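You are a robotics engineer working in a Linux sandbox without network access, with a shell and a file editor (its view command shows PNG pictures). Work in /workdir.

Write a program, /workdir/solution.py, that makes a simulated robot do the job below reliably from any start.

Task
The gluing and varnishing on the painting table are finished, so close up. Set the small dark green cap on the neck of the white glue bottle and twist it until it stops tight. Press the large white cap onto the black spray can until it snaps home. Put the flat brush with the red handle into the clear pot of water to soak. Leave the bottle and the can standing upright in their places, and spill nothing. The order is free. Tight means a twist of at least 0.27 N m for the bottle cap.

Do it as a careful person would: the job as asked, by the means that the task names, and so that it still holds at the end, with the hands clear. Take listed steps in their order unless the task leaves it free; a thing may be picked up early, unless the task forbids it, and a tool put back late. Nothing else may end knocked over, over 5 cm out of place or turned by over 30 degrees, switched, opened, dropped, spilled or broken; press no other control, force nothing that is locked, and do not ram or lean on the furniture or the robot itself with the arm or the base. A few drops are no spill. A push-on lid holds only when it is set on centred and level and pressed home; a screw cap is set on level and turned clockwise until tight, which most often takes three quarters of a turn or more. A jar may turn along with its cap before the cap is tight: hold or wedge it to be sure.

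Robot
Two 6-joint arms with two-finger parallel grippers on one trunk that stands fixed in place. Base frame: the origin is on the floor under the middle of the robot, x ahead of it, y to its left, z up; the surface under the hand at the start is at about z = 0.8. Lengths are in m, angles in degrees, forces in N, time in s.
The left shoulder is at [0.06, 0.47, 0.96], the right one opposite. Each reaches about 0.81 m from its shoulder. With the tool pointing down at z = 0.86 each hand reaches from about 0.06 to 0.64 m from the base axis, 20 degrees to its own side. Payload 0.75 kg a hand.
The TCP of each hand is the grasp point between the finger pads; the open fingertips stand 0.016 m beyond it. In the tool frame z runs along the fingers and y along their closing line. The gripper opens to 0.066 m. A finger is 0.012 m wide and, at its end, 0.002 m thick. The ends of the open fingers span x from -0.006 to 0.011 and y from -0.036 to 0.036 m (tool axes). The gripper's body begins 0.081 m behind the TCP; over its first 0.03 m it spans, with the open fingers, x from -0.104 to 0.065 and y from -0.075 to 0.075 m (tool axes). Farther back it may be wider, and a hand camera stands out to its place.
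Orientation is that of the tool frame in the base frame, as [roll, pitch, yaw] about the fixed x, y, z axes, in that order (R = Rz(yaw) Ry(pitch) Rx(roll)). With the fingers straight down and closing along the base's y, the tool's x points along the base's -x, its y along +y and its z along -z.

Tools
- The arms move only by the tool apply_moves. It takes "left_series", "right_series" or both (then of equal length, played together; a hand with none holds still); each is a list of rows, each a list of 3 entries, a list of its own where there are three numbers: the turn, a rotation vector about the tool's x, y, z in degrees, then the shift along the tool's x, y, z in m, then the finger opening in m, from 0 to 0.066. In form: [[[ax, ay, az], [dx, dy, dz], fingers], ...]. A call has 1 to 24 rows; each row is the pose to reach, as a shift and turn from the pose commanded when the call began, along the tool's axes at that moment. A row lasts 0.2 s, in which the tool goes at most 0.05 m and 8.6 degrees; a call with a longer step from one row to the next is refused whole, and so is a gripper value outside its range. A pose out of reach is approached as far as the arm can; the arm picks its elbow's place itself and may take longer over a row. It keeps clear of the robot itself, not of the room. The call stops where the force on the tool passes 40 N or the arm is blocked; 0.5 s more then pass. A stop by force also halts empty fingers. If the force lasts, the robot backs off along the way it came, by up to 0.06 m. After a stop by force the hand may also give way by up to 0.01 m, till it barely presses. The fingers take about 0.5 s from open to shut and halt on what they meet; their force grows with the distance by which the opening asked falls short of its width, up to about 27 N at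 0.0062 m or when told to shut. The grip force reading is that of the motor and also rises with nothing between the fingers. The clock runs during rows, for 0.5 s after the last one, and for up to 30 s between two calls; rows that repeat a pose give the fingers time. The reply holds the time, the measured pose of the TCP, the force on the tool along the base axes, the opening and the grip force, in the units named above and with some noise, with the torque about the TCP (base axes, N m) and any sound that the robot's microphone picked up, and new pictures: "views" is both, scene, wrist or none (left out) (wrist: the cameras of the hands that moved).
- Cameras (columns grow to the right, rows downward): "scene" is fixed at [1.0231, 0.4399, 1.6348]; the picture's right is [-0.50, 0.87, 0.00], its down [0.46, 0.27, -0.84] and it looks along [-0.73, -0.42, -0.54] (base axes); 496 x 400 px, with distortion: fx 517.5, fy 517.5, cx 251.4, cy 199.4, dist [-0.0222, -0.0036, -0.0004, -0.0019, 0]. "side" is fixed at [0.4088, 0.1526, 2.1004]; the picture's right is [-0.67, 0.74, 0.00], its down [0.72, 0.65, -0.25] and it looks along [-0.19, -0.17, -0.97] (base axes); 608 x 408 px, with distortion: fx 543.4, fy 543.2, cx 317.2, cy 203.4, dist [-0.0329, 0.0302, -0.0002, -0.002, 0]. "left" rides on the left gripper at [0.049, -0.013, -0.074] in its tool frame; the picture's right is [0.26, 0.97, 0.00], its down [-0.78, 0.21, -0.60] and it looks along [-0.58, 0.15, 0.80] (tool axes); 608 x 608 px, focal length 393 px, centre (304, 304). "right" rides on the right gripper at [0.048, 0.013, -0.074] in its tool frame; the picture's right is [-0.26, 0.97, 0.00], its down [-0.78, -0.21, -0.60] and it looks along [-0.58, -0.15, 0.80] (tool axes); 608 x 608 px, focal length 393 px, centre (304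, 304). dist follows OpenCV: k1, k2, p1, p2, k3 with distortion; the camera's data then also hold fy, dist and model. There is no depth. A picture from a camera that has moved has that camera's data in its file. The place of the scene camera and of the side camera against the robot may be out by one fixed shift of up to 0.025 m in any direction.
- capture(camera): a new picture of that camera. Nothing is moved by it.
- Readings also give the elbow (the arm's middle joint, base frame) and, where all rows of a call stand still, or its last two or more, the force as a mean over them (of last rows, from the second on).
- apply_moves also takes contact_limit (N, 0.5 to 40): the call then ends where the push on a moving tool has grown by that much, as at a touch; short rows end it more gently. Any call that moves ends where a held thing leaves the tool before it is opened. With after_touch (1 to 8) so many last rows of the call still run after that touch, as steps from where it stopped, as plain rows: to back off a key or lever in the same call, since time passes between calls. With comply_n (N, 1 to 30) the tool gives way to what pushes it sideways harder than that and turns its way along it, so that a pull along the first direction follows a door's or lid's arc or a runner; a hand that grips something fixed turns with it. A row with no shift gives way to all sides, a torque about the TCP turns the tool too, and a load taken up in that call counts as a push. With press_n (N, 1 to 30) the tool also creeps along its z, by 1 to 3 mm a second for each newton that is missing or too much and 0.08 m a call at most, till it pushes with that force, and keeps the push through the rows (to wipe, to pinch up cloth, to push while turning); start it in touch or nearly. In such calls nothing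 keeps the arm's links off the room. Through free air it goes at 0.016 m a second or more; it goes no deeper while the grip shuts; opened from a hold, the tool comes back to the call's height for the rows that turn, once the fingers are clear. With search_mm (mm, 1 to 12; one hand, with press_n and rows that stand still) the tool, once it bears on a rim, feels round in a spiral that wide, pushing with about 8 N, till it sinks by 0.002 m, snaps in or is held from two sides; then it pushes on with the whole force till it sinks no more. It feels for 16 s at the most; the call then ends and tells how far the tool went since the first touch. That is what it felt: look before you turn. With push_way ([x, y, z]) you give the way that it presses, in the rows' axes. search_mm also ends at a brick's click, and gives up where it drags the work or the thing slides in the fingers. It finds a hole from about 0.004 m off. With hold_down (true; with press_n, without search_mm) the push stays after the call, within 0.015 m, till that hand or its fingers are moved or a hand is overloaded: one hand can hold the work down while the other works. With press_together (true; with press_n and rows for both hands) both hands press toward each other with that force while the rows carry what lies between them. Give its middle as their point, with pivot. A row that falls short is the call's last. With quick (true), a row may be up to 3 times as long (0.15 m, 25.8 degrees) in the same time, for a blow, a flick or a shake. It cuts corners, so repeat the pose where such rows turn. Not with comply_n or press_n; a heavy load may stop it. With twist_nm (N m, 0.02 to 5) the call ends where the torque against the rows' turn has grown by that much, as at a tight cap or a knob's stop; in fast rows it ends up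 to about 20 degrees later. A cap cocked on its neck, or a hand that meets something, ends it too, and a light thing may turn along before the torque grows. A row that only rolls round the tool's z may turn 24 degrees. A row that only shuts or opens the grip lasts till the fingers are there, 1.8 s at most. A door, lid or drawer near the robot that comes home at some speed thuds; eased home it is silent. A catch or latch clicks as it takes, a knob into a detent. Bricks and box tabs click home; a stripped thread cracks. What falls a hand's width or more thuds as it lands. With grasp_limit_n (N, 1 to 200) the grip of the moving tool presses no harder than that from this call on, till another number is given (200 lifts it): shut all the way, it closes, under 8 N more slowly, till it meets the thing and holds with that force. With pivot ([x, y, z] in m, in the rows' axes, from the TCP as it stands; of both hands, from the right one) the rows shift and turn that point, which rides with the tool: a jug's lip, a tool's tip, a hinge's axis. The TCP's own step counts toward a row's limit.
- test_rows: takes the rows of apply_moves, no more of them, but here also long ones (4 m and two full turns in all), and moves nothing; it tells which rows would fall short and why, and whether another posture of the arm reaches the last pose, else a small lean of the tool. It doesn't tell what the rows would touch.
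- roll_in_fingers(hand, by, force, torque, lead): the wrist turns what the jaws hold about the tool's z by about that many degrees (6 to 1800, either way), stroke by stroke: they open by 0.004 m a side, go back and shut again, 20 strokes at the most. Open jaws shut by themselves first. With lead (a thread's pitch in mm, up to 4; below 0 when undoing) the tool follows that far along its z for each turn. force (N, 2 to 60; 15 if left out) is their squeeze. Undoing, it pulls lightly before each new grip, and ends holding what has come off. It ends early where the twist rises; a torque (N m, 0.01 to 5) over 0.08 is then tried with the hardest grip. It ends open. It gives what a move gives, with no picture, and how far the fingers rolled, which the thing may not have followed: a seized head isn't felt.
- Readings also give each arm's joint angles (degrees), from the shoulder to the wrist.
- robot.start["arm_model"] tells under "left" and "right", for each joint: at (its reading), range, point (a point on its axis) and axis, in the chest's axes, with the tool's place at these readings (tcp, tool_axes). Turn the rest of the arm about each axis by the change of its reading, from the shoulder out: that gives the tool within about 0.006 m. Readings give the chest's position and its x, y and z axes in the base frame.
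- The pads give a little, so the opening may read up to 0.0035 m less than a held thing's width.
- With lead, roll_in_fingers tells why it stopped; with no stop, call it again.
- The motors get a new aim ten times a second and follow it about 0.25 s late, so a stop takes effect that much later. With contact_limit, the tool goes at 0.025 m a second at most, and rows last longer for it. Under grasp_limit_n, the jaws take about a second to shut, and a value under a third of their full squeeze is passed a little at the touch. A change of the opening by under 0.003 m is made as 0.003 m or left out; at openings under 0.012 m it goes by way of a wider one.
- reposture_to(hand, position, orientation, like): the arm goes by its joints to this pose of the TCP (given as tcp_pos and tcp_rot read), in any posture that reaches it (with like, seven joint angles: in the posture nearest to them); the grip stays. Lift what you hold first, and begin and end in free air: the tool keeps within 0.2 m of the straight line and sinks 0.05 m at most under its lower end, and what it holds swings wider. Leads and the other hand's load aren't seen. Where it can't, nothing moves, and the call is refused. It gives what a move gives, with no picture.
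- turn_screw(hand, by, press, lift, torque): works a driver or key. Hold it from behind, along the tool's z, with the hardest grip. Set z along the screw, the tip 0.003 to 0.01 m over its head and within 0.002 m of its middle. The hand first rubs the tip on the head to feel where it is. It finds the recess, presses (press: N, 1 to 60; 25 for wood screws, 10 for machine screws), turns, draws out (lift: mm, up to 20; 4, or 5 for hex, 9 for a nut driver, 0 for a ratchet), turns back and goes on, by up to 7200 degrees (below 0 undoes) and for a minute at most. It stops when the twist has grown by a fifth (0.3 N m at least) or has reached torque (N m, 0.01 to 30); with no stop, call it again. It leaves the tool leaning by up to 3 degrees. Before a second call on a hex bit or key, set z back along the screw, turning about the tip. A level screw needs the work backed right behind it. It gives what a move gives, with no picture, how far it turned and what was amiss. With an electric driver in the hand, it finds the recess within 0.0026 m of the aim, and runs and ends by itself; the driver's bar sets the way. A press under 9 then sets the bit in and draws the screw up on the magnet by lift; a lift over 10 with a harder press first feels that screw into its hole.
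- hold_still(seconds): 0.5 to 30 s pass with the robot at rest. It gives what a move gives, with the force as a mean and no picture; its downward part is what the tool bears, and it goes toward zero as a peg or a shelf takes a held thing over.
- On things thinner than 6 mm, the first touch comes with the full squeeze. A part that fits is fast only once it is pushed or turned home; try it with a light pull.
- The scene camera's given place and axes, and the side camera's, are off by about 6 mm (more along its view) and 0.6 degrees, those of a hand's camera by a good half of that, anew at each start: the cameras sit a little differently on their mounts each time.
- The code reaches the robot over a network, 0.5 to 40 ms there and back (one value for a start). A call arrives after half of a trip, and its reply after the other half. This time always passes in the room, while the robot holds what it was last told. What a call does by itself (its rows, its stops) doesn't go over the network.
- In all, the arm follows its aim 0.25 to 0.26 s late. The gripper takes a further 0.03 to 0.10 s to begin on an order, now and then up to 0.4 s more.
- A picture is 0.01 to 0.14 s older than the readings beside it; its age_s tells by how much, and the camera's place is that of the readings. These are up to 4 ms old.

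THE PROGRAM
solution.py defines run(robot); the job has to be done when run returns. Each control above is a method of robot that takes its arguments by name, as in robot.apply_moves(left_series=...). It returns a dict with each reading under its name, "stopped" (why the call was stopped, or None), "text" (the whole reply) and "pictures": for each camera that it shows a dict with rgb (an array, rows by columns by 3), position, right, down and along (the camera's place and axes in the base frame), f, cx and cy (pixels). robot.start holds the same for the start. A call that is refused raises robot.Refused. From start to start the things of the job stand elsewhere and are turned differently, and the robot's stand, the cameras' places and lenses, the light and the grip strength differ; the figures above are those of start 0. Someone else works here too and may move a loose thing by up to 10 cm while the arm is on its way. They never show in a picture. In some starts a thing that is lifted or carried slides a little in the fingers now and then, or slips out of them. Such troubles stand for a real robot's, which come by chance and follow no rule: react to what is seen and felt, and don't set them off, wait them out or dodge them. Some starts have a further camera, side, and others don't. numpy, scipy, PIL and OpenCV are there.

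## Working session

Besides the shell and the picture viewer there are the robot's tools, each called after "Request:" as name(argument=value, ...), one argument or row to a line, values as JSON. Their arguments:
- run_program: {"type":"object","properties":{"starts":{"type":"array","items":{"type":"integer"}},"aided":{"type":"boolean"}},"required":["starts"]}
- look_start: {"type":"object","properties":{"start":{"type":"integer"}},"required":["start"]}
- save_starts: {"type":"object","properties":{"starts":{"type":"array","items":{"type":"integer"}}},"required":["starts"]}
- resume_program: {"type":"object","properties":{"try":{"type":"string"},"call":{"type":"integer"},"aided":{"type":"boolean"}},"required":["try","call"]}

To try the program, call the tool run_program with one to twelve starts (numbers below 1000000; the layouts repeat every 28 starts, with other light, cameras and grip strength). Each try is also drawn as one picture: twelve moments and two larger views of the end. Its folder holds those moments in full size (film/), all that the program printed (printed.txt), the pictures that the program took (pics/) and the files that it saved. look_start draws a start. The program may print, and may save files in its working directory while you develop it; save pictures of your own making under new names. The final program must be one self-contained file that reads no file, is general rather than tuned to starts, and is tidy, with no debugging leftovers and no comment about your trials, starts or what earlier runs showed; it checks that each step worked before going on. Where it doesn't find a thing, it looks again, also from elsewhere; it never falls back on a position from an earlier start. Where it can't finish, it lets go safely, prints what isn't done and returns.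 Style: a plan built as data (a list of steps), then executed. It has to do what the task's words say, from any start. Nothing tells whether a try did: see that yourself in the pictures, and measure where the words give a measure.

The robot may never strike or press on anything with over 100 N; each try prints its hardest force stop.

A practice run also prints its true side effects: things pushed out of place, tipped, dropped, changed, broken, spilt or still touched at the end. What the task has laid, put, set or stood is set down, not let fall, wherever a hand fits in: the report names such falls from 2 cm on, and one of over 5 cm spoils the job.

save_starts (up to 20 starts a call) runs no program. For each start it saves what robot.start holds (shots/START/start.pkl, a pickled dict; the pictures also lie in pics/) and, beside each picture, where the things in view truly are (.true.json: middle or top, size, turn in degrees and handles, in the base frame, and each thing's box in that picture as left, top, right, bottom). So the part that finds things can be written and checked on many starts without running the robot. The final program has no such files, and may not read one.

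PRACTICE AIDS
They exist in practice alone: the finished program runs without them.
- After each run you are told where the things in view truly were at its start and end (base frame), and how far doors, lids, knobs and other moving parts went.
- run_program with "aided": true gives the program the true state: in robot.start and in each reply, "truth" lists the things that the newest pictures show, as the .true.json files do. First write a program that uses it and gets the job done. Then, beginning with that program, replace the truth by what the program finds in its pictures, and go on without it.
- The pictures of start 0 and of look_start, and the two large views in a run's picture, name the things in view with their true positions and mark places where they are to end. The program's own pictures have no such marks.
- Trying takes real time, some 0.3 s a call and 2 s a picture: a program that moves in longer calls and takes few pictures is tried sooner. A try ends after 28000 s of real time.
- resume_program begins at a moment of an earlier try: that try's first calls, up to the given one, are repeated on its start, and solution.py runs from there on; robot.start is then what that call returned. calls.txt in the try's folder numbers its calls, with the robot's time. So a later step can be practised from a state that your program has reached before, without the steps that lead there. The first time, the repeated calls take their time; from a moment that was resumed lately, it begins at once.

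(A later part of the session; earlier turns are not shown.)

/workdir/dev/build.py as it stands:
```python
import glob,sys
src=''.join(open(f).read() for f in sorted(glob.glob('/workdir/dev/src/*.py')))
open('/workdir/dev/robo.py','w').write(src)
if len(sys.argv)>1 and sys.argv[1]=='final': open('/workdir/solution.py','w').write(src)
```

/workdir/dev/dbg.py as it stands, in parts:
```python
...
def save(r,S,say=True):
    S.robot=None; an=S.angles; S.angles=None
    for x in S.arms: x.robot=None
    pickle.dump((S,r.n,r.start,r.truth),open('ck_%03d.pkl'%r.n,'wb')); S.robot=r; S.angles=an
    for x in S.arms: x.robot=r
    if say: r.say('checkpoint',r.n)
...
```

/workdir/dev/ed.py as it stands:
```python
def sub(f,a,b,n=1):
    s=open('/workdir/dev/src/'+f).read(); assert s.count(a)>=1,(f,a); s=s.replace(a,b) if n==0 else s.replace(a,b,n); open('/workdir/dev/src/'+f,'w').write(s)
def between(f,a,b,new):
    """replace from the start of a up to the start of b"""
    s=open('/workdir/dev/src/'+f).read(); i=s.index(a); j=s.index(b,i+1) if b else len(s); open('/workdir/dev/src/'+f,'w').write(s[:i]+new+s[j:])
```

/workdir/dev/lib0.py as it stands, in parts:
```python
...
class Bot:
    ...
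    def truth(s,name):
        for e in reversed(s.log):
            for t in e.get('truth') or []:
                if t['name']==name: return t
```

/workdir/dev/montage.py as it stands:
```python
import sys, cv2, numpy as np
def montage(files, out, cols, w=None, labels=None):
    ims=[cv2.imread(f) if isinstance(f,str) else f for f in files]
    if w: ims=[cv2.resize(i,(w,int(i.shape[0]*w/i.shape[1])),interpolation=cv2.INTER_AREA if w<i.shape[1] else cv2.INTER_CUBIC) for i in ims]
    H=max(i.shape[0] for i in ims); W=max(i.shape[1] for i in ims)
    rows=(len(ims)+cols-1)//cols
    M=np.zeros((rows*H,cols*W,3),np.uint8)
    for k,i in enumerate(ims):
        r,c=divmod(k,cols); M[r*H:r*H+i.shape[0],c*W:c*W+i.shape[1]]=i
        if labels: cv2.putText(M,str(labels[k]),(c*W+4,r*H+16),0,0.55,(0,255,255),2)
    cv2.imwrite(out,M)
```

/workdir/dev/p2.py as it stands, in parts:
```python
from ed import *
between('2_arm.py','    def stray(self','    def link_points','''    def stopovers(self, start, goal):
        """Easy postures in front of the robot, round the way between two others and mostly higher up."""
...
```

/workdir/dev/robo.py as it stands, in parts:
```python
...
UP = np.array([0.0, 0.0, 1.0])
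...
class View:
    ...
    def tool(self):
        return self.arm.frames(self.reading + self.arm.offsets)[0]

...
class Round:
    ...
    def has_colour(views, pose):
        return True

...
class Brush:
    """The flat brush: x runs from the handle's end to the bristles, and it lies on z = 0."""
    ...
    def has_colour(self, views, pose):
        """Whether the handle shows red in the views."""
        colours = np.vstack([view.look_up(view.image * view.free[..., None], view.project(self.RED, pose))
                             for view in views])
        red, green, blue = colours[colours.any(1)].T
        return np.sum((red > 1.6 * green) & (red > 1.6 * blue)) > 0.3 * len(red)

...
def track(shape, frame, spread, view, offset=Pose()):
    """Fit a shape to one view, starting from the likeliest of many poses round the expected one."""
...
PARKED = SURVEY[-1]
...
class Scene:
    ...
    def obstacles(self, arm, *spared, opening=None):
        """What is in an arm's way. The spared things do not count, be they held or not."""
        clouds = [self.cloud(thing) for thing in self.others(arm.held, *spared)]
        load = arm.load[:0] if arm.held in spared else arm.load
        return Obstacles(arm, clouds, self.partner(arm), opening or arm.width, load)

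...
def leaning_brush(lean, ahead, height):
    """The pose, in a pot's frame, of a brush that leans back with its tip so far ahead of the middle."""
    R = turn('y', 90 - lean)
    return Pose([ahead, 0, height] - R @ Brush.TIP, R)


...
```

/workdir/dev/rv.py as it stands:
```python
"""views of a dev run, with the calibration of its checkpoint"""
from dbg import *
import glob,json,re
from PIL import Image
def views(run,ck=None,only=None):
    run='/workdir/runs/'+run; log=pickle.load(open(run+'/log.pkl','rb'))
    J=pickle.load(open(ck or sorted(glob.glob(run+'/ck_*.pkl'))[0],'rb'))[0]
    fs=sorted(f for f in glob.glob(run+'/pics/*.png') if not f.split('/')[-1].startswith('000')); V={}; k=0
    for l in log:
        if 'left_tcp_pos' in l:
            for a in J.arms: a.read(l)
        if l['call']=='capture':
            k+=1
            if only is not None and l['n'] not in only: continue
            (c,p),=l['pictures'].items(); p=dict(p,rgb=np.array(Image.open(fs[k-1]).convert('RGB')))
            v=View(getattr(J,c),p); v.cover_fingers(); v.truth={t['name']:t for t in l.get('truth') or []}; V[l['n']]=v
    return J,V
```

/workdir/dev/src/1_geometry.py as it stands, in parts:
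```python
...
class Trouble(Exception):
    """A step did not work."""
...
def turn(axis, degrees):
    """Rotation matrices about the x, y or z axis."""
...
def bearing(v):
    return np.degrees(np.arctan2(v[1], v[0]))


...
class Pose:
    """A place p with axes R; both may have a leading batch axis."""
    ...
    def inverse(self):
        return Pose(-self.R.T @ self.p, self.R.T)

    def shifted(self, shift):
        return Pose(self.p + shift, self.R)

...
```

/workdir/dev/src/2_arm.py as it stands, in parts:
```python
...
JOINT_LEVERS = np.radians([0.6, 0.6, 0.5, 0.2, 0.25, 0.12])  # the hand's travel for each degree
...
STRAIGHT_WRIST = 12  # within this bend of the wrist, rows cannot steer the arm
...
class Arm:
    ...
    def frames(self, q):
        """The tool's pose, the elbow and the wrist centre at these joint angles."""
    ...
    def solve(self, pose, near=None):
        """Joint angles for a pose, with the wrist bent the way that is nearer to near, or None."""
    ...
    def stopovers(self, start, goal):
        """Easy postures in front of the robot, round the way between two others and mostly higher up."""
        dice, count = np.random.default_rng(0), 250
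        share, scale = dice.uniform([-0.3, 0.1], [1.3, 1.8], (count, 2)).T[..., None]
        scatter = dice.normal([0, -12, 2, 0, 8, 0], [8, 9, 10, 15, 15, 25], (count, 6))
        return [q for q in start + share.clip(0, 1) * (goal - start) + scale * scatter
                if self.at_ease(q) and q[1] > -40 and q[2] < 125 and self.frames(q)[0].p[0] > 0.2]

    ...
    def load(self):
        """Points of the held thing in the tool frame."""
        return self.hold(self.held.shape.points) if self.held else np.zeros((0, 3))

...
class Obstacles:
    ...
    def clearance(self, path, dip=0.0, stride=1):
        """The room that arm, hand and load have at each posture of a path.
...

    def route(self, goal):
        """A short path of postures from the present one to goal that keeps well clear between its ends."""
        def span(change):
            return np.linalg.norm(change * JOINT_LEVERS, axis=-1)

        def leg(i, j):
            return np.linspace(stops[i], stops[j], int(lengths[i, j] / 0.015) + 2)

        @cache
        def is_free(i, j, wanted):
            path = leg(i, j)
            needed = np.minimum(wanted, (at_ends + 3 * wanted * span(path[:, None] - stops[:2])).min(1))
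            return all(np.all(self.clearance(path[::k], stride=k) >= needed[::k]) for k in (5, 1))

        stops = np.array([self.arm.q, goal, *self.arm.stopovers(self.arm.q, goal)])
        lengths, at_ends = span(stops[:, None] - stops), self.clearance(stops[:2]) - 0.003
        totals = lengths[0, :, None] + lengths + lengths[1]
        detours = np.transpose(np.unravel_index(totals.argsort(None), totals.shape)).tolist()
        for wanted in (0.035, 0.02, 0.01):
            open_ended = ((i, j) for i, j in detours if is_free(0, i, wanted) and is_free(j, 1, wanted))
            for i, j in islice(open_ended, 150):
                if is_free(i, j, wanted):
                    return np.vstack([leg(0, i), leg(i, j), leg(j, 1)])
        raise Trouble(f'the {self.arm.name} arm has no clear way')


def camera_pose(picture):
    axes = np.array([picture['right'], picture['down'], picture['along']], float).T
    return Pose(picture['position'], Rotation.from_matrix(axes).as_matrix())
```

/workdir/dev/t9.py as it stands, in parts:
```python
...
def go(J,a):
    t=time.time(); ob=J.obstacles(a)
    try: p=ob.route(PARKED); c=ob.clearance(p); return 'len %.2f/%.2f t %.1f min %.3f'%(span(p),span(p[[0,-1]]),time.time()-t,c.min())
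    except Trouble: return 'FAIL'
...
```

```bash
cd /workdir/dev; cat > p3.py <<'E'
from ed import *
between('2_arm.py','    def route(self','def camera_pose','''    def way_up(self, q):
        """Postures that lead straight up from q to where there is more room, without passing less."""
        pose, path = self.arm.frames(q)[0], [q]
        for height in np.arange(0.02, 0.25, 0.02):
            q = self.arm.solve(pose.shifted(height * UP), path[-1])
            if q is None or np.abs(q - path[-1]).max() > 15 or abs(q[4]) < STRAIGHT_WRIST + 3:
                break
            path.append(q)
        room = self.clearance(path).clip(None, 0.04)
        return path[:np.argmax(room * (np.minimum.accumulate(room) > room[0] - 0.003)) + 1]

    def way_across(self, start, goal):
        """A short path between two postures, by up to two stopovers, that keeps well clear."""
        def span(change):
            return np.linalg.norm(change * JOINT_LEVERS, axis=-1)

        def leg(i, j):
            return np.linspace(stops[i], stops[j], int(lengths[i, j] / 0.015) + 2)

        @cache
        def is_free(i, j, wanted):
            path = leg(i, j)
            needed = np.minimum(wanted, (at_ends + 3 * wanted * span(path[:, None] - stops[:2])).min(1))
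            return all(np.all(self.clearance(path[::k], stride=k) >= needed[::k]) for k in (5, 1))

        stops = np.array([start, goal, *self.arm.stopovers(start, goal)])
        lengths, at_ends = span(stops[:, None] - stops), self.clearance(stops[:2]) - 0.003
        totals = lengths[0, :, None] + lengths + lengths[1]
        detours = np.transpose(np.unravel_index(totals.argsort(None), totals.shape)).tolist()
        for wanted in (0.035, 0.02, 0.01):
            open_ended = ((i, j) for i, j in detours if is_free(0, i, wanted) and is_free(j, 1, wanted))
            for i, j in islice(open_ended, 150):
                if is_free(i, j, wanted):
                    return [*leg(0, i), *leg(i, j), *leg(j, 1)]
        raise Trouble(f'the {self.arm.name} arm has no clear way')

    def route(self, goal):
        """A path of postures from the present one to goal."""
        rise, descent = self.way_up(self.arm.q), self.way_up(goal)[::-1]
        return np.array([*rise, *self.way_across(rise[-1], descent[0]), *descent])


''')
E
python p3.py; python build.py; cat > t8.py <<'E'
from dbg import *
import glob,sys
np.set_printoptions(suppress=True,linewidth=200,precision=3)
span=lambda p:np.linalg.norm(np.diff(p,axis=0)*JOINT_LEVERS,axis=1).sum()
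n=0
for f in sorted(glob.glob('/workdir/runs/029*/ck_*')+glob.glob('/workdir/runs/033*/ck_*')):
    if 'start61' in f: continue
    J=pickle.load(open(f,'rb'))[0]
    if any(a.opening==0 and not a.held for a in J.arms): continue
    for a in J.arms:
        if np.abs(a.q-PARKED).max()<10: continue
        t=time.time(); ob=J.obstacles(a); n+=1
        try: p=ob.route(PARKED)
        except Trouble as e: print(f[-22:],a.name,'FAIL',a.q.round(),ob.clearance([a.q]),round(time.time()-t,1)); continue
        t=time.time()-t; d=span(p[[0,-1]]); c=ob.clearance(p); a.reading=PARKED-a.offsets
        if span(p)>1.5*d or t>2 or c.min()<min(.033,c[0]-.004): print(f[-22:],a.name,'len %.2f/%.2f t %.1f'%(span(p),d,t),'c0 %.3f min %.3f'%(c[0],c.min()),'q2min',p[:,1].min().round(),'q3max',p[:,2].max().round())
print(n)
E
OMP_NUM_THREADS=1 timeout 550 python t8.py
```

```text
033_start64/ck_096.pkl right len 0.83/0.78 t 1.1 c0 0.039 min 0.022 q2min -20.0 q3max 95.0
033_start66/ck_367.pkl left len 1.01/0.42 t 0.1 c0 0.015 min 0.015 q2min -20.0 q3max 92.0
033_start66/ck_418.pkl left len 1.10/0.43 t 0.1 c0 0.017 min 0.017 q2min -20.0 q3max 92.0
033_start67/ck_078.pkl right len 0.68/0.61 t 1.7 c0 0.035 min 0.024 q2min -20.0 q3max 132.0
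229
```

```bash
cd /workdir/runs; grep -h "brush fit" 029*/dev.txt 033*/dev.txt | cut -c1-170; awk -v a=84 -v b=100 '$1>=a&&$1<=b' 033_start64/dev.txt | cut -c1-200; cat /workdir/dev/mo.py
```

```text
149 brush fit 0.7636 [0.4859, -0.0852, 0.8958] ([0.496, -0.089, 0.895], -157.0, 70)
143 brush fit 0.4737 [0.4337, -0.0535, 0.889] ([0.43, -0.058, 0.897], 124.0, 75)
114 brush fit 0.375 [0.3988, 0.1057, 0.8875] ([0.399, 0.108, 0.896], -118.0, 72)
118 brush fit 0.7568 [0.2458, 0.1461, 0.8463] ([0.247, 0.147, 0.845], 100.0, 0)
202 brush fit 0.8333 [0.3761, 0.0259, 0.8907] ([0.374, 0.022, 0.887], -138.0, 58)
254 brush fit 0.7879 [0.3844, 0.0027, 0.888] ([0.381, 0.001, 0.887], 112.0, 58)
242 brush fit 0.702 [0.4931, -0.1073, 0.8921] ([0.492, -0.111, 0.894], 146.0, 68)
 96 brush fit 0.2818 [0.4586, 0.0051, 0.8912] ([0.473, 0.004, 0.896], -162.0, 73)
175 brush fit 0.8232 [0.4682, -0.0134, 0.8891] ([0.466, -0.013, 0.887], 147.0, 58)
144 brush fit 0.3491 [0.3949, 0.0988, 0.8886] ([0.401, 0.109, 0.897], -118.0, 74)
 93 brush fit 0.8838 [0.4068, 0.0055, 0.8917] ([0.403, 0.013, 0.887], -141.0, 58)
 97 brush fit 0.8838 [0.4854, -0.0143, 0.8874] ([0.484, -0.012, 0.887], -113.0, 58)
211 brush fit 0.8131 [0.3995, -0.0333, 0.8886] ([0.4, -0.033, 0.887], -149.0, 58)
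129 brush fit 0.5619 [0.4816, -0.0619, 0.8898] ([0.478, -0.062, 0.896], -133.0, 72)
100 brush fit 0.4455 [0.4492, 0.1025, 0.8889] ([0.453, 0.094, 0.898], 120.0, 76)
126 brush fit 0.3714 [0.3797, 0.0112, 0.89] ([0.387, -0.004, 0.897], 137.0, 75)
199 brush fit 0.6263 [0.3828, -0.0008, 0.8925] ([0.382, -0.008, 0.893], 108.0, 66)
105 brush fit 0.8131 [0.4113, -0.0217, 0.8864] ([0.412, -0.015, 0.887], 115.0, 58)
 84 hold brush sup 0.93 p [53.0, -0.1, 9.7] change [-0.4, -0.2, 1.4] [0.2, -0.8, -0.1] w 0.0157 truth ([0.49, 0.006, 1.029], -164.0, 73)
 92 reach right [0.4756, 0.0085, 0.9533] calls 8 err [-0.6, 0.7, 0.3] [-0.4, -0.3, 0.2] q [61.0, 37.0, 84.0, -99.0, 43.0, 119.0]
 93 jaws right 0.048 -> 0.0477 at [0.4759, 0.0089, 0.9534]
 95 reach right [0.4206, -0.0071, 0.9707] calls 2 err [1.5, -0.6, -0.5] [0.3, 0.3, -0.1] q [67.0, 29.0, 95.0, -98.0, 48.0, 122.0]
 96 !!!!! Trouble('the brush does not stand in the pot')
 96 brush fit 0.2818 [0.4586, 0.0051, 0.8912] ([0.473, 0.004, 0.896], -162.0, 73)
 96 ===== make_safe 186.0
import sys,glob
from montage import montage
fs=[f for a in sys.argv[1:] for f in sorted(glob.glob(a))]
montage(fs,'/workdir/view/a.png',min(len(fs),3 if len(fs)<=6 else 4),w=None if len(fs)<=3 else 480 if len(fs)<=6 else 400,labels=[f.split('/')[-1][:-4] for f in fs])
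```

```bash
cd /workdir/dev; cat > t11.py <<'E'
from rv import *
import sys
ims=[]
for d in sorted(glob.glob('/workdir/runs/033*')):
    L=[l for l in open(d+'/dev.txt') if 'brush fit' in l]
    for l in L[:1]:
        n=int(l.split()[0]); J,V=views(d.split('/')[-1],None,[n])
        if n in V:
            im=V[n].rgb.copy(); cv2.putText(im,d[-7:],(10,30),0,1,(255,255,0),2); ims.append(cv2.resize(im,(400,400),interpolation=cv2.INTER_AREA))
while len(ims)%4: ims.append(ims[0]*0)
Image.fromarray(np.vstack([np.hstack(ims[i:i+4]) for i in range(0,len(ims),4)])).save('/workdir/view/a.png')
E
timeout 300 python t11.py
```

```text
(no output)
```

View /workdir/view/a.png

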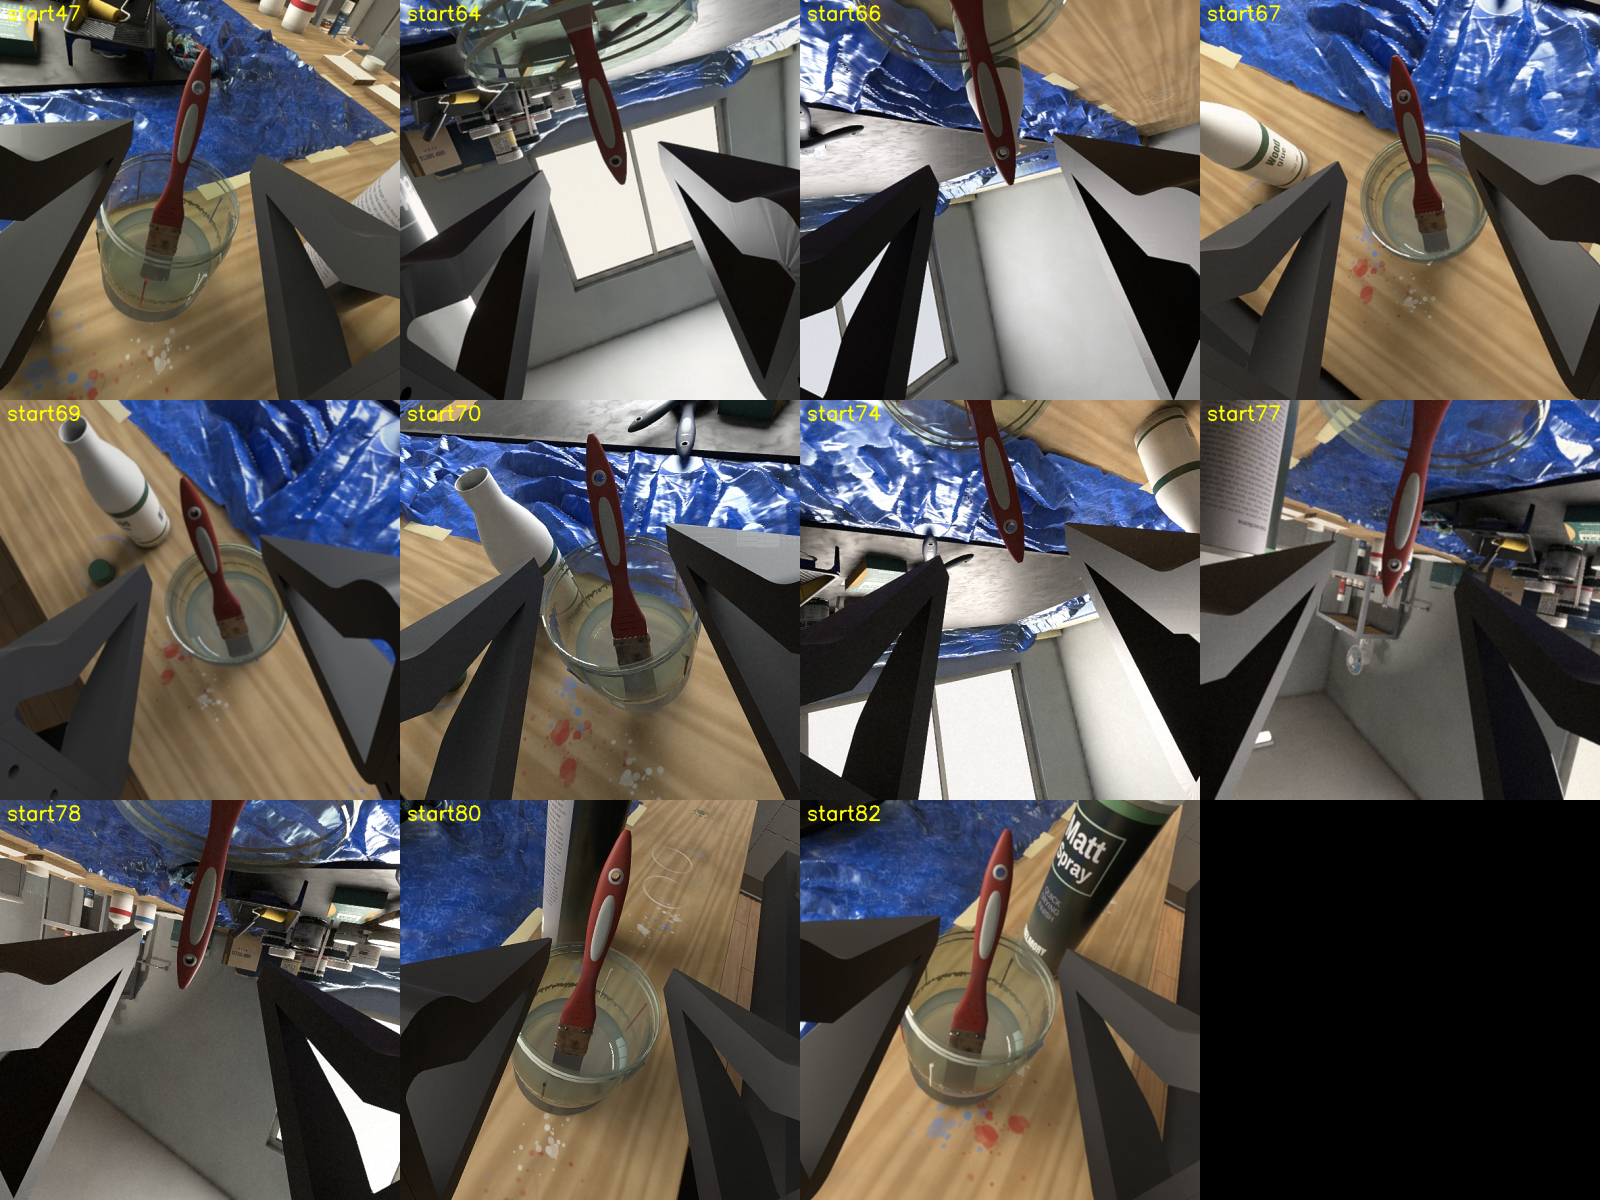

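```bash
cd /workdir/dev; cat > t11.py <<'E'
from rv import *
np.set_printoptions(suppress=True,linewidth=200,precision=3)
for d in sorted(glob.glob('/workdir/runs/033*')+glob.glob('/workdir/runs/029*')):
    L=[l for l in open(d+'/dev.txt') if 'brush fit' in l]
    for l in L:
        n=int(l.split()[0]); J,V=views(d.split('/')[-1],None,[n])
        if n not in V: continue
        v=V[n]; t=v.truth.get('small brush'); K=pickle.load(open(d+'/ck_%03d.pkl'%n,'rb'))[0]
        if not t: continue
        pot=K.pot.pose; out=[]
        yaw=bearing(v.tool.axis) if 0 else bearing(K.brush.pose.R[:,0])
        frame=Pose(pot.p,turn('z',yaw)); spread=np.array([0.003, 0.003, 0.002, 2, 2, 12])
        for lean,ahead in ((31,.036),(23,.016),(15,-.002)):
            p,s=track(SHAPES['brush'],frame,spread,v,leaning_brush(lean,ahead,.006)); out.append('%.2f %d (%s)'%(s,Brush().has_colour([v],p),np.round((p.p-t['centre'])*1e3)))
        print(d[-11:],n,t['tilt'],(frame.inverse()([t['centre']])[0]*1e3).round(),*out,sep=' | ')
E
OMP_NUM_THREADS=1 timeout 500 python t11.py
```

```text
029_start19 | 149 | 70 | [-23.   7.  94.] | 0.27 1 ([-17.  16.  -8.]) | 0.73 1 ([-11.  23.   5.]) | 0.81 1 ([-2. 27.  5.])
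029_start33 | 143 | 75 | [-25.   2.  96.] | 0.81 1 ([-6. 10. -5.]) | 0.84 1 ([-2.  5. -7.]) | 0.46 1 ([ 3. -5. -1.])
029_start38 | 114 | 72 | [-23.   4.  96.] | 0.26 1 ([-8. -2. -9.]) | 0.34 1 ([-3.  8. -1.]) | 0.82 1 ([-2. 14.  9.])
029_start50 | 118 | 0 | [150.  88.  44.] | 0.00 0 ([ 122. -146.   42.]) | 0.00 0 ([ 123. -154.   48.]) | 0.00 0 ([ 125. -159.   53.])
029_start50 | 202 | 58 | [-12.   2.  84.] | 0.22 0 ([-3. 18.  3.]) | 0.17 0 ([24. -2.  8.]) | 0.24 1 ([ 25. -15.  14.])
029_start52 | 254 | 58 | [-15.   1.  86.] | 0.73 1 ([ 4. -1.  7.]) | 0.66 1 ([ 5. -1.  8.]) | 0.56 1 ([ 8. -8.  9.])
033_start47 | 242 | 68 | [-28.   5.  94.] | 0.24 0 ([-10.  -9.  -8.]) | 0.22 0 ([-10.  -8.  -2.]) | 0.22 0 ([ -4. -14.   4.])
033_start64 | 96 | 73 | [-26.   4.  96.] | 0.29 0 ([-10.   4.  -9.]) | 0.86 1 ([-6.  7.  6.]) | 0.86 1 ([2. 9. 6.])
033_start64 | 175 | 58 | [-15.   1.  86.] | 0.85 1 ([ 1. -8.  1.]) | 0.69 1 ([-1. -7.  5.]) | 0.52 1 ([  4. -10.   9.])
033_start66 | 144 | 74 | [-30.   6.  95.] | 0.31 0 ([-11. -12.  -8.]) | 0.48 1 ([-5.  3. -0.]) | 0.90 1 ([-3.  5.  8.])
033_start67 | 93 | 58 | [-18.  -7.  84.] | 0.70 1 ([-5.  6.  6.]) | 0.26 0 ([18. 11.  8.]) | 0.30 0 ([17. 10. 13.])
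033_start69 | 97 | 58 | [-17.  -4.  87.] | 0.83 1 ([5. 6. 1.]) | 0.85 1 ([4. 4. 5.]) | 0.47 1 ([7. 9. 9.])
033_start70 | 211 | 58 | [-19.   1.  86.] | 0.78 1 ([ -6. -13.  -2.]) | 0.50 1 ([ -4. -12.   3.]) | 0.23 1 ([ 3. -9. 11.])
033_start74 | 129 | 72 | [-23.  -5.  93.] | 0.66 1 ([-3. -0. -2.]) | 0.87 1 ([-2.  1.  1.]) | 0.87 1 ([0. 4. 1.])
033_start77 | 100 | 76 | [-29.  -5.  97.] | 0.33 0 ([ -5.  12. -11.]) | 0.36 1 ([ 6.  5. -2.]) | 0.62 1 ([ 5.  6. 10.])
033_start78 | 126 | 75 | [-33.   2.  94.] | 0.65 1 ([-14.  19.  -3.]) | 0.76 1 ([-8. 15. -5.]) | 0.44 1 ([6. 9. 0.])
033_start80 | 199 | 66 | [-26.   2.  93.] | 0.55 1 ([-3. -5. -3.]) | 0.79 1 ([-4. -0.  3.]) | 0.68 1 ([-3. -3.  3.])
033_start82 | 105 | 58 | [-11.  -4.  87.] | 0.76 1 ([ 9. -3.  8.]) | 0.65 1 ([10. -4.  8.]) | 0.54 1 ([ 13. -12.  10.])
```

```bash
cd /workdir/runs; grep -h " locate " 02[6-9]*/dev.txt 03*/dev.txt | awk '{for(i=1;i<=NF;i++) if($i=="sup" && $(i+1)<0.56) print}' | sed 's/ p \[[^]]*\]//' | cut -c1-150; echo; grep -h " presence " 029*/dev.txt 033*/dev.txt | awk '{print $3,$4,$5,$6}' | sed 's/(\[.*//' | sort | awk '{printf "%s; ", $0}'; echo; awk -v a=56 -v b=76 '$1>=a&&$1<=b' 033_start80/dev.txt | cut -c1-190
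```

```text
 33 locate can 16 True sup 0.55 moved None err [-4.4, 0.2]
 33 locate pot 16 True sup 0.54 moved None err [-3.3, -1.2]
119 locate can 14 True sup 0.51 moved [-0.7, -1.3, 1.1] err [-4.2, 0.0]
119 locate pot 14 True sup 0.53 moved [-0.2, 0.3, 0.1] err [-3.6, -0.9]
184 locate can 14 False sup 0.26 moved [19.0, -410.4, -1.2] err [-6.9, -95.5]
184 locate brush 14 True sup 0.41 moved [219.2, 25.9, -3.2] err [228.7, -23.5]
217 locate can 14 False sup 0.21 moved [289.3, -199.6, -1.4] err [263.5, 115.4]
217 locate pot 14 True sup 0.53 moved [0.1, -0.2, 0.1] err [-3.4, -0.7]
217 locate brush 14 True sup 0.42 moved [1.4, -3.8, -2.0] err [230.2, -27.2]
221 locate brush 1 False sup 0.34 moved [162.2, 480.2, 5.5] err [392.4, 453.0]
238 locate bottle cap 7 True sup 0.43 moved [259.9, -290.6, -5.4] err [256.3, -291.6]
238 locate can 7 False sup 0.22 moved [300.2, -649.7, 0.1] err [282.4, -341.8]
238 locate brush 7 True sup 0.48 moved [-0.6, 25.9, 0.5] err [231.6, -2.3]
241 locate brush 1 False sup 0.34 moved [133.2, 425.1, 8.4] err [364.9, 422.8]
257 locate can 7 False sup 0.26 moved [48.5, -657.5, 1.5] err [30.7, -349.6]
257 locate brush 7 True sup 0.45 moved [8.7, 71.9, 2.2] err [240.4, 69.6]
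260 locate brush 1 False sup 0.3 moved [-11.0, 220.5, 1.4] err [229.4, 290.0]
276 locate bottle cap 7 True sup 0.41 moved [258.7, -291.2, -3.2] err [257.2, -292.9]
276 locate can 7 False sup 0.26 moved [-4.0, 7.5, -0.2] err [-21.8, 315.4]
276 locate pot 7 True sup 0.54 moved [0.8, -0.9, 0.2] err [-2.0, 0.0]
276 locate brush 7 True sup 0.52 moved [-12.6, -425.1, -0.9] err [227.8, -355.5]
279 locate brush 1 False sup 0.45 moved [148.5, 827.5, 4.7] err [376.4, 472.0]
296 locate can 7 False sup 0.26 moved [100.0, -615.0, -2.3] err [82.2, -307.0]
299 locate brush 1 False sup 0.34 moved [2.3, -2.1, -0.7] err [230.7, -355.8]
316 locate bottle cap 7 True sup 0.42 moved [246.5, -731.7, -0.1] err [244.8, -732.5]
316 locate can 7 False sup 0.25 moved [48.8, -657.7, 1.3] err [30.9, -349.8]
316 locate brush 7 True sup 0.47 moved [1.0, -0.6, -1.9] err [229.5, -354.3]
349 locate can 14 False sup 0.19 moved [282.3, -203.7, -0.8] err [264.5, 104.2]
349 locate pot 14 True sup 0.53 moved [-1.2, -1.6, 0.9] err [-3.6, -1.0]
349 locate brush 14 True sup 0.47 moved [-0.1, -2.4, 0.7] err [229.3, -356.7]
351 locate brush 1 False sup 0.3 moved [-13.4, 5.2, 4.8] err [215.9, -351.5]
368 locate bottle cap 7 True sup 0.43 moved [257.9, -290.0, -1.4] err [254.7, -292.0]
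368 locate can 7 False sup 0.21 moved [321.2, -489.5, 2.6] err [303.4, -181.5]
370 locate brush 1 False sup 0.31 moved [1.5, -1.4, -1.8] err [230.2, -355.4]
387 locate can 7 False sup 0.27 moved [48.5, -657.4, 1.7] err [30.7, -349.5]
387 locate brush 7 True sup 0.48 moved [0.9, -0.3, -0.9] err [229.6, -354.3]
389 locate brush 1 False sup 0.29 moved [1.0, -4.3, -0.9] err [230.6, -358.6]
406 locate bottle cap 7 False sup 0.38 moved [245.0, -729.8, -1.4] err [243.7, -732.3]
406 locate can 7 False sup 0.26 moved [18.5, -410.5, -1.4] err [0.7, -102.6]
406 locate pot 7 True sup 0.53 moved [0.2, -0.6, 1.0] err [-2.3, -0.1]
406 locate brush 7 True sup 0.54 moved [-0.4, 0.1, 0.0] err [229.2, -354.2]
408 locate brush 1 False sup 0.29 moved [2.1, -29.6, 6.0] err [231.3, -383.8]
425 locate bottle cap 7 True sup 0.43 moved [258.1, -289.1, -3.7] err [256.8, -291.5]
425 locate can 7 False sup 0.23 moved [296.3, -649.3, 0.9] err [278.4, -341.4]
427 locate brush 1 False sup 0.3 moved [-13.1, 5.5, 6.3] err [216.3, -348.0]
444 locate can 7 False sup 0.27 moved [48.5, -657.6, 1.3] err [30.7, -349.6]
444 locate brush 7 True sup 0.46 moved [11.1, 423.6, 4.2] err [240.5, 70.0]
477 locate can 14 False sup 0.2 moved [294.4, -296.8, 0.2] err [276.6, 11.1]
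477 locate pot 14 True sup 0.53 moved [-0.9, -2.1, 1.4] err [-3.4, -0.9]
477 locate brush 14 True sup 0.44 moved [-9.3, -75.1, -0.2] err [231.3, -5.1]
480 locate brush 1 False sup 0.31 moved [-16.2, -26.0, 2.4] err [215.1, -31.1]
497 locate bottle cap 7 True sup 0.44 moved [258.1, -291.1, -3.3] err [254.7, -292.1]
497 locate can 7 False sup 0.26 moved [302.1, -649.4, -0.9] err [284.3, -341.5]
497 locate brush 7 True sup 0.5 moved [0.7, 3.1, -2.9] err [232.0, -2.0]
500 locate brush 1 False sup 0.34 moved [156.7, 424.6, 7.6] err [388.7, 422.6]
516 locate can 7 False sup 0.25 moved [18.8, -410.5, -1.5] err [1.0, -102.6]
516 locate pot 7 True sup 0.55 moved [0.2, 0.2, -1.4] err [-2.5, 0.3]
516 locate brush 7 True sup 0.43 moved [0.6, 0.2, -1.0] err [232.6, -1.8]
518 locate brush 1 False sup 0.34 moved [-2.2, 296.4, 6.3] err [230.4, 294.6]
534 locate bottle cap 7 True sup 0.42 moved [258.3, -290.1, -4.0] err [257.3, -292.8]
534 locate can 7 False sup 0.24 moved [339.3, -568.7, -1.3] err [328.5, -263.8]
534 locate pot 7 True sup 0.55 moved [0.1, -0.7, 0.6] err [-2.5, -0.4]
534 locate brush 7 True sup 0.51 moved [-5.1, -353.1, 3.0] err [231.6, -355.9]
537 locate brush 1 False sup 0.4 moved [156.9, 831.0, 6.9] err [388.4, 475.1]
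554 locate can 7 False sup 0.22 moved [320.9, -490.2, 2.9] err [310.1, -185.3]
557 locate brush 1 False sup 0.38 moved [149.7, 836.4, 4.7] err [381.6, 482.1]
574 locate bottle cap 7 False sup 0.34 moved [246.8, -734.0, -0.2] err [244.7, -734.2]
574 locate can 7 False sup 0.24 moved [-2.0, 5.6, 5.3] err [-12.8, 310.5]
574 locate brush 7 True sup 0.47 moved [0.9, -1.1, -0.7] err [232.8, -355.4]
607 locate can 14 False sup 0.18 moved [-7.1, 45.2, 1.5] err [-17.9, 350.1]
607 locate pot 14 True sup 0.54 moved [-0.8, -2.2, 1.4] err [-3.4, -0.8]
607 locate brush 14 True sup 0.47 moved [0.2, -1.3, 0.4] err [233.0, -356.7]
609 locate brush 1 False sup 0.32 moved [5.2, -62.7, 4.3] err [238.3, -419.4]
626 locate bottle cap 7 True sup 0.42 moved [258.4, -291.2, -4.2] err [254.8, -292.1]
626 locate can 7 False sup 0.25 moved [207.5, -583.7, 3.9] err [196.7, -278.8]
628 locate brush 1 False sup 0.33 moved [3.5, -10.2, 4.4] err [235.9, -364.9]
645 locate can 7 False sup 0.27 moved [-2.4, 6.6, 5.5] err [-13.2, 311.5]
645 locate brush 7 True sup 0.46 moved [0.8, -1.3, -0.4] err [233.1, -356.0]
647 locate brush 1 False sup 0.34 moved [-13.0, 8.0, 4.5] err [220.1, -348.1]
664 locate bottle cap 7 True sup 0.41 moved [258.3, -297.6, 1.3] err [256.6, -292.8]
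664 locate can 7 False sup 0.26 moved [-1.6, 11.8, 2.1] err [-12.5, 316.7]
664 locate pot 7 True sup 0.55 moved [0.3, -1.5, 1.0] err [-2.3, -0.0]
664 locate brush 7 True sup 0.53 moved [-0.3, -0.5, -0.7] err [232.8, -356.6]
666 locate brush 1 False sup 0.32 moved [1.8, -3.5, -1.0] err [234.6, -360.1]
683 locate can 7 False sup 0.22 moved [297.5, -649.0, 0.7] err [286.7, -344.1]
683 locate pot 7 True sup 0.55 moved [-0.3, 0.2, 0.9] err [-2.6, 0.2]
685 locate brush 1 False sup 0.3 moved [3.1, -10.4, 5.2] err [236.2, -364.8]
702 locate bottle cap 7 False sup 0.33 moved [246.7, -732.5, -0.0] err [244.8, -733.0]
702 locate can 7 False sup 0.27 moved [-2.3, 4.8, 6.0] err [-13.1, 309.7]
702 locate brush 7 True sup 0.46 moved [11.4, 422.3, 3.4] err [244.4, 67.9]
735 locate can 14 False sup 0.2 moved [283.5, -203.4, -1.4] err [272.6, 101.5]
735 locate pot 14 True sup 0.53 moved [-1.0, -2.6, 1.8] err [-3.6, -0.8]
735 locate brush 14 True sup 0.43 moved [-9.4, -74.4, -0.1] err [235.0, -6.5]
768 locate can 14 False sup 0.18 moved [127.9, 297.2, 3.2] err [117.1, 602.1]
768 locate pot 14 True sup 0.55 moved [-0.1, 0.1, 0.8] err [-3.7, -0.7]
768 locate brush 14 True sup 0.43 moved [0.7, -253.0, 0.3] err [235.7, -259.5]
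804 locate can 14 False sup 0.22 moved [205.3, -152.9, 1.3] err [194.5, 152.0]
804 locate brush 14 False sup 0.39 moved [-0.1, 254.5, -0.6] err [235.6, -5.0]
 33 locate pot 16 True sup 0.48 moved None err [-0.4, 5.5]
 93 locate can 14 True sup 0.53 moved [0.0, -0.1, 0.3] err [0.6, 6.1]
 93 locate pot 14 True sup 0.55 moved [0.7, 0.1, -0.2] err [0.4, 5.6]
 99 locate can cap 1 True sup 0.49 moved [0.4, 0.8, 1.1] err [3.5, 6.4]
194 locate can cap 1 True sup 0.45 moved [0.2, 0.7, 0.3] err [2.3, 6.4]
543 locate brush 14 True sup 0.47 moved [67.1, 291.6, -104.2] err [79.2, 291.8]
641 locate pot 14 True sup 0.52 moved [0.3, -0.2, 0.4] err [0.1, 5.6]
641 locate brush 14 True sup 0.49 moved [0.4, -0.1, -0.3] err [79.6, 291.6]
737 locate pot 14 True sup 0.54 moved [-0.0, 0.0, -1.1] err [0.0, 5.6]
737 locate brush 14 True sup 0.47 moved [-0.6, 0.2, -0.2] err [79.0, 291.8]
104 locate can cap 1 True sup 0.51 moved [-1.5, -0.9, 0.6] err [0.1, 3.4]
174 locate can 14 False sup 0.36 moved [-0.1, -0.7, -2.1] err [2.4, 2.3]
174 locate pot 14 True sup 0.5 moved [0.2, -0.3, -0.8] err [1.0, 1.6]
174 locate brush 14 True sup 0.54 moved [-0.0, 0.1, -1.2] err [0.2, -0.4]
220 locate can 14 True sup 0.55 moved [-0.3, -0.8, -2.1] err [2.2, 2.2]
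317 locate pot 14 True sup 0.54 moved [-0.2, -0.6, 1.1] err [0.6, 1.8]
317 locate brush 14 True sup 0.46 moved [-140.5, 148.2, -104.3] err [-133.0, 142.4]
319 locate brush 1 False sup 0.34 moved [-2.7, 276.5, 2.9] err [-135.8, 418.9]
337 locate pot 7 True sup 0.53 moved [0.4, 0.0, 0.1] err [1.0, 1.8]
337 locate brush 7 True sup 0.45 moved [258.6, -41.2, -1.1] err [125.6, 101.2]
339 locate brush 1 False sup 0.33 moved [-14.7, -271.4, 6.5] err [110.9, -170.2]
355 locate can 7 True sup 0.54 moved [-0.4, 1.2, 0.7] err [2.6, 2.6]
355 locate pot 7 True sup 0.5 moved [-0.0, 0.3, -0.5] err [0.9, 2.2]
355 locate brush 7 True sup 0.46 moved [-18.4, 9.0, 5.0] err [107.2, 110.2]
388 locate pot 14 True sup 0.55 moved [-0.2, -0.4, 0.7] err [0.7, 1.8]
388 locate brush 14 True sup 0.47 moved [-240.0, 27.3, -4.5] err [-132.9, 137.5]
390 locate brush 1 False sup 0.35 moved [-2.8, 281.3, 3.4] err [-135.7, 418.8]
408 locate pot 7 True sup 0.53 moved [0.3, 0.0, 0.1] err [1.0, 1.8]
408 locate brush 7 True sup 0.47 moved [0.5, -0.9, -1.1] err [-132.4, 136.6]
411 locate brush 1 False sup 0.37 moved [0.2, -3.3, 5.5] err [-132.1, 133.3]
428 locate pot 7 True sup 0.48 moved [-0.0, -0.1, -1.3] err [1.0, 1.8]
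428 locate brush 7 True sup 0.45 moved [239.8, -26.7, 5.0] err [107.5, 109.9]
461 locate pot 14 True sup 0.52 moved [-0.4, -0.0, 1.3] err [0.6, 1.7]
461 locate brush 14 True sup 0.47 moved [-240.3, 26.0, -3.6] err [-132.8, 135.9]
463 locate brush 1 False sup 0.35 moved [-2.9, 282.2, 2.8] err [-135.7, 418.2]
481 locate pot 7 True sup 0.53 moved [0.4, 0.2, -0.0] err [1.0, 1.9]
481 locate brush 7 True sup 0.47 moved [0.5, 2.3, -1.2] err [-132.3, 138.2]
484 locate brush 1 False sup 0.37 moved [0.0, -1.5, 0.2] err [-132.3, 136.7]
501 locate pot 7 True sup 0.49 moved [-0.0, -0.1, -1.0] err [1.0, 1.8]
501 locate brush 7 True sup 0.44 moved [-0.2, 1.5, 1.1] err [-132.5, 139.7]
503 locate brush 1 False sup 0.36 moved [-3.5, 278.9, 2.9] err [-136.0, 418.5]
520 locate bottle 7 True sup 0.54 moved [-0.8, 0.1, 1.4] err [-1.7, 3.2]
520 locate pot 7 True sup 0.53 moved [-0.1, 0.0, 1.0] err [0.9, 1.8]
520 locate brush 7 True sup 0.47 moved [-0.2, -0.9, -0.3] err [-132.7, 138.8]
522 locate brush 1 False sup 0.38 moved [0.5, -2.0, 0.3] err [-132.2, 136.8]
539 locate pot 7 True sup 0.53 moved [-0.1, 0.2, 0.2] err [0.8, 2.0]
539 locate brush 7 True sup 0.48 moved [0.4, -0.6, -0.2] err [-132.3, 138.1]
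542 locate brush 1 False sup 0.36 moved [-3.6, 280.3, 3.7] err [-136.0, 418.4]
559 locate can 7 True sup 0.55 moved [0.4, -0.7, -0.5] err [2.8, 2.0]
559 locate pot 7 True sup 0.49 moved [0.2, -0.3, -1.8] err [1.0, 1.7]
559 locate brush 7 True sup 0.46 moved [239.8, -29.2, 4.1] err [107.4, 108.9]
 94 locate brush 1 True sup 0.55 moved [4.7, -2.3, -1.4] err [7.4, 1.3]
117 locate pot 1 False sup 0.44 moved [187.2, -421.3, -1.2] err [194.7, -420.9]
133 locate bottle 7 True sup 0.53 moved [-0.0, -0.1, -0.3] err [6.1, 0.9]
133 locate can 7 True sup 0.46 moved [0.2, -4.2, -1.6] err [8.9, -5.0]
133 locate pot 7 True sup 0.46 moved [-0.5, 2.0, 1.3] err [7.0, 2.4]
179 locate pot 14 False sup 0.28 moved [-151.3, -50.8, -2.6] err [4.6, -520.7]
212 locate pot 14 False sup 0.3 moved [-151.0, -48.7, -3.0] err [4.9, -518.7]
212 locate brush 14 True sup 0.51 moved [0.2, 9.5, -0.8] err [-203.5, 340.9]
245 locate pot 14 False sup 0.25 moved [-152.0, -43.2, 1.2] err [4.0, -513.1]
245 locate brush 14 True sup 0.53 moved [0.4, 4.5, 0.2] err [-203.2, 345.4]
309 locate bottle 1 True sup 0.53 moved [1.2, -1.4, 1.3] err [4.4, 0.5]
317 locate bottle 1 False sup 0.43 moved [8.2, 10.5, 0.1] err [4.6, 1.0]
355 locate pot 14 False sup 0.29 moved [-153.2, -48.8, -0.6] err [3.7, -510.7]
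355 locate brush 14 True sup 0.5 moved [-0.5, -8.8, 1.3] err [-201.7, 361.6]
422 locate pot 14 False sup 0.29 moved [-151.9, -50.8, -1.7] err [28.1, -537.7]
422 locate brush 14 True sup 0.55 moved [-0.5, 1.1, -0.6] err [-203.1, 398.7]
455 locate pot 14 False sup 0.3 moved [-152.8, -49.4, 0.4] err [27.1, -536.3]
455 locate brush 14 True sup 0.48 moved [0.4, 8.0, -0.3] err [-202.7, 406.7]
488 locate pot 14 False sup 0.26 moved [39.3, 23.4, -0.8] err [219.2, -463.5]
 78 locate brush 1 False sup 0.43 moved [13.8, -0.4, 0.3] err [-28.9, -22.2]
159 locate bottle 1 True sup 0.54 moved [-0.1, 0.3, -0.2] err [-1.5, 3.8]
203 locate bottle 1 True sup 0.48 moved [-1.3, 0.1, 2.2] err [-2.6, 3.0]
207 locate bottle 1 True sup 0.55 moved [-1.1, 0.5, 1.3] err [-2.7, 3.6]
337 locate bottle 1 True sup 0.54 moved [-1.0, 0.1, -0.0] err [-3.0, 3.6]
 79 locate brush 1 False sup 0.33 moved [19.6, 22.2, 0.2] err [-9.7, -34.3]
 41 locate can cap 1 True sup 0.43 moved [-4.0, -0.9, 4.7] err [-0.8, 2.6]
102 locate pot 1 True sup 0.54 moved [3.8, 2.0, -0.5] err [1.4, 2.8]
 49 locate can cap 1 False sup 0.46 moved [5.4, 14.7, 3.2] err [3.9, 2.5]
 91 locate can cap 1 True sup 0.5 moved [6.4, 1.9, 0.2] err [9.5, 4.4]
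129 locate brush 1 False sup 0.39 moved [8.6, -8.8, -0.6] err [13.8, 48.6]
313 locate bottle 1 True sup 0.52 moved [-2.2, 0.1, 1.2] err [0.5, 2.1]
 73 locate can cap 1 False sup 0.49 moved [15.3, -4.8, 1.7] err [-5.7, -3.6]
 83 locate can cap 1 False sup 0.44 moved [-16.5, 3.4, 0.3] err [-9.6, -1.1]
 87 locate can cap 1 False sup 0.42 moved [-19.1, 2.1, 2.3] err [-0.2, -3.3]
 99 locate can cap 1 False sup 0.27 moved [24.4, -7.1, 0.7] err [28.2, -13.0]
104 locate can cap 1 False sup 0.4 moved [19.4, 3.7, 0.4] err [38.2, -6.2]
112 locate can cap 1 False sup 0.33 moved [19.3, -7.8, 2.2] err [3.1, -6.7]
122 locate can cap 1 False sup 0.29 moved [5.1, -16.8, -0.5] err [11.2, -21.0]
127 locate can cap 1 False sup 0.28 moved [-25.4, 0.8, -1.1] err [-3.4, -4.4]
135 locate can cap 1 False sup 0.3 moved [23.3, 0.6, 1.8] err [11.4, -1.6]
145 locate can cap 1 False sup 0.22 moved [6.0, -15.8, 1.8] err [10.8, -19.3]
150 locate can cap 1 False sup 0.22 moved [4.6, -3.0, -1.0] err [21.4, -10.5]
158 locate can cap 1 False sup 0.28 moved [5.1, -9.9, 1.8] err [-14.1, -11.5]
164 locate can cap 1 False sup 0.29 moved [2.6, -2.4, -1.5] err [-17.7, -4.0]
170 locate can cap 1 False sup 0.23 moved [11.8, -6.3, 1.3] err [1.6, -8.8]
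136 locate brush 1 False sup 0.26 moved [-9.6, 1.8, -0.1] err [-34.5, 68.6]
174 locate brush 1 True sup 0.53 moved [0.6, -2.5, 1.6] err [0.9, 3.7]
 38 locate can cap 1 True sup 0.51 moved [1.2, 0.7, 1.3] err [2.1, 3.8]
 39 locate can cap 1 True sup 0.53 moved [-4.1, 0.0, 3.1] err [-3.6, 0.4]
 76 locate brush 1 False sup 0.26 moved [-24.8, 5.8, 0.3] err [-50.4, -81.2]
296 locate bottle 1 True sup 0.51 moved [1.7, 2.0, -0.8] err [-0.7, 1.3]
169 locate bottle 1 True sup 0.55 moved [1.0, -1.7, -2.3] err [-0.8, -4.3]
 75 locate brush 1 False sup 0.25 moved [-19.9, -7.3, 1.4] err [23.6, -72.0]
225 locate bottle 1 False sup 0.41 moved [1.2, 1.2, 0.1] err [4.1, 1.4]
273 locate bottle 1 True sup 0.5 moved [0.8, 0.0, -0.0] err [3.9, 0.2]
 88 locate pot 1 True sup 0.45 moved [1.2, 0.1, -0.2] err [1.2, 0.6]
199 locate bottle 1 True sup 0.55 moved [0.2, -0.5, 0.1] err [0.2, 0.8]
282 locate bottle 1 True sup 0.54 moved [1.0, 0.7, -1.9] err [0.9, -1.2]

bottle 0.39 ; bottle 0.56 ; bottle 0.58 ; bottle 0.58 ; bottle 0.6 ; bottle 0.61 ; bottle 0.62 ; bottle 0.62 ; bottle 0.62 ; bottle 0.62 ; bottle 0.63 ; bottle 0.64 ; bottle 0.65 ; bottle 0.65 ; bottle 0.65 ; bottle 0.65 ; bottle 0.68 ; bottle 0.71 ; bottle 0.78 ; bottle 0.78 ; bottle 0.78 ; bottle 0.8 ; bottle 0.8 ; bottle 0.82 ; bottle 0.82 ; bottle 0.86 ; bottle 0.87 ; bottle 0.87 ; bottle 0.87 ; bottle 0.88 ; bottle 0.89 ; bottle 0.89 ; bottle 0.91 ; bottle 0.91 ; bottle 0.91 ; bottle capped 0.7 ; bottle capped 0.71 ; bottle capped 0.74 ; bottle capped 0.75 ; bottle capped 0.75 ; bottle capped 0.76 ; bottle capped 0.78 ; bottle capped 0.79 ; bottle capped 0.8 ; bottle capped 0.81 ; bottle capped 0.81 ; bottle capped 0.82 ; bottle capped 0.82 ; bottle capped 0.82 ; bottle capped 0.82 ; bottle capped 0.83 ; bottle capped 0.84 ; can 0.14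 ; can 0.14 ; can 0.21 ; can 0.23 ; can 0.23 ; can 0.24 ; can 0.25 ; can 0.26 ; can 0.26 ; can 0.27 ; can 0.3 ; can 0.32 ; can 0.33 ; can 0.33 ; can 0.35 ; can 0.41 ; can 0.53 ; can 0.62 ; can capped 0.43 ; can capped 0.51 ; can capped 0.55 ; can capped 0.58 ; can capped 0.61 ; can capped 0.63 ; can capped 0.63 ; can capped 0.65 ; can capped 0.66 ; can capped 0.68 ; can capped 0.68 ; can capped 0.71 ; can capped 0.72 ; can capped 0.73 ; can capped 0.76 ; can capped 0.78 ; pot 0.59 ; pot 0.59 ; pot 0.66 ; 
 59 reach right [0.446, -0.1361, 1.0347] calls 4 err [0.6, 0.1, 2.3] [0.2, -0.2, 0.4] q [41.0, 8.0, 92.0, -0.0, 45.0, 1.0]
 60 press (2,) p [0.4485, -0.1326, 1.0314] F [2.9, 1.7, 9.8] Mz -0.01 q6 0
 61 press (4,) p [0.4483, -0.1331, 1.0311] F [2.0, 3.4, 9.2] Mz -0.01 q6 0
 62 press (6,) p [0.4465, -0.1349, 1.0306] F [8.8, 6.8, 19.3] Mz -0.03 q6 1
 63 press (8,) p [0.4462, -0.1351, 1.0306] F [8.4, 6.0, 22.7] Mz 0.06 q6 1
 64 press (10,) p [0.4464, -0.135, 1.0305] F [3.1, 3.5, 21.6] Mz -0.01 q6 1
 65 press (12,) p [0.446, -0.1354, 1.0306] F [1.4, 2.3, 21.6] Mz 0.01 q6 0
 66 press (14,) p [0.4463, -0.1352, 1.0303] F [4.2, 4.5, 29.5] Mz 0.0 q6 0
 67 press (16,) p [0.4464, -0.1354, 1.0301] F [-3.7, -3.6, 23.5] Mz -0.02 q6 1
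 68 press (18,) p [0.4468, -0.1362, 1.0295] F [-9.1, -8.5, 19.1] Mz 0.05 q6 1
 69 press (20,) p [0.4469, -0.136, 1.0285] F [-3.1, -0.9, 33.1] Mz 0.03 q6 1
 70 press (22,) p [0.4471, -0.136, 1.0276] F [-1.4, -0.7, 36.7] Mz -0.01 q6 1
 71 press (24,) p [0.4468, -0.1358, 1.0228] F [-9.9, -8.5, 27.6] Mz 0.0 q6 1
 71 !!!!! Trouble('the can cap did not snap home')
 71 ===== make_safe 143.7
 75 reach right [0.4468, -0.1358, 1.0428] calls 4 err [-0.1, -0.2, 14.8] [0.1, -0.5, -0.4] q [41.0, 9.0, 91.0, -0.0, 44.0, 0.0]
```

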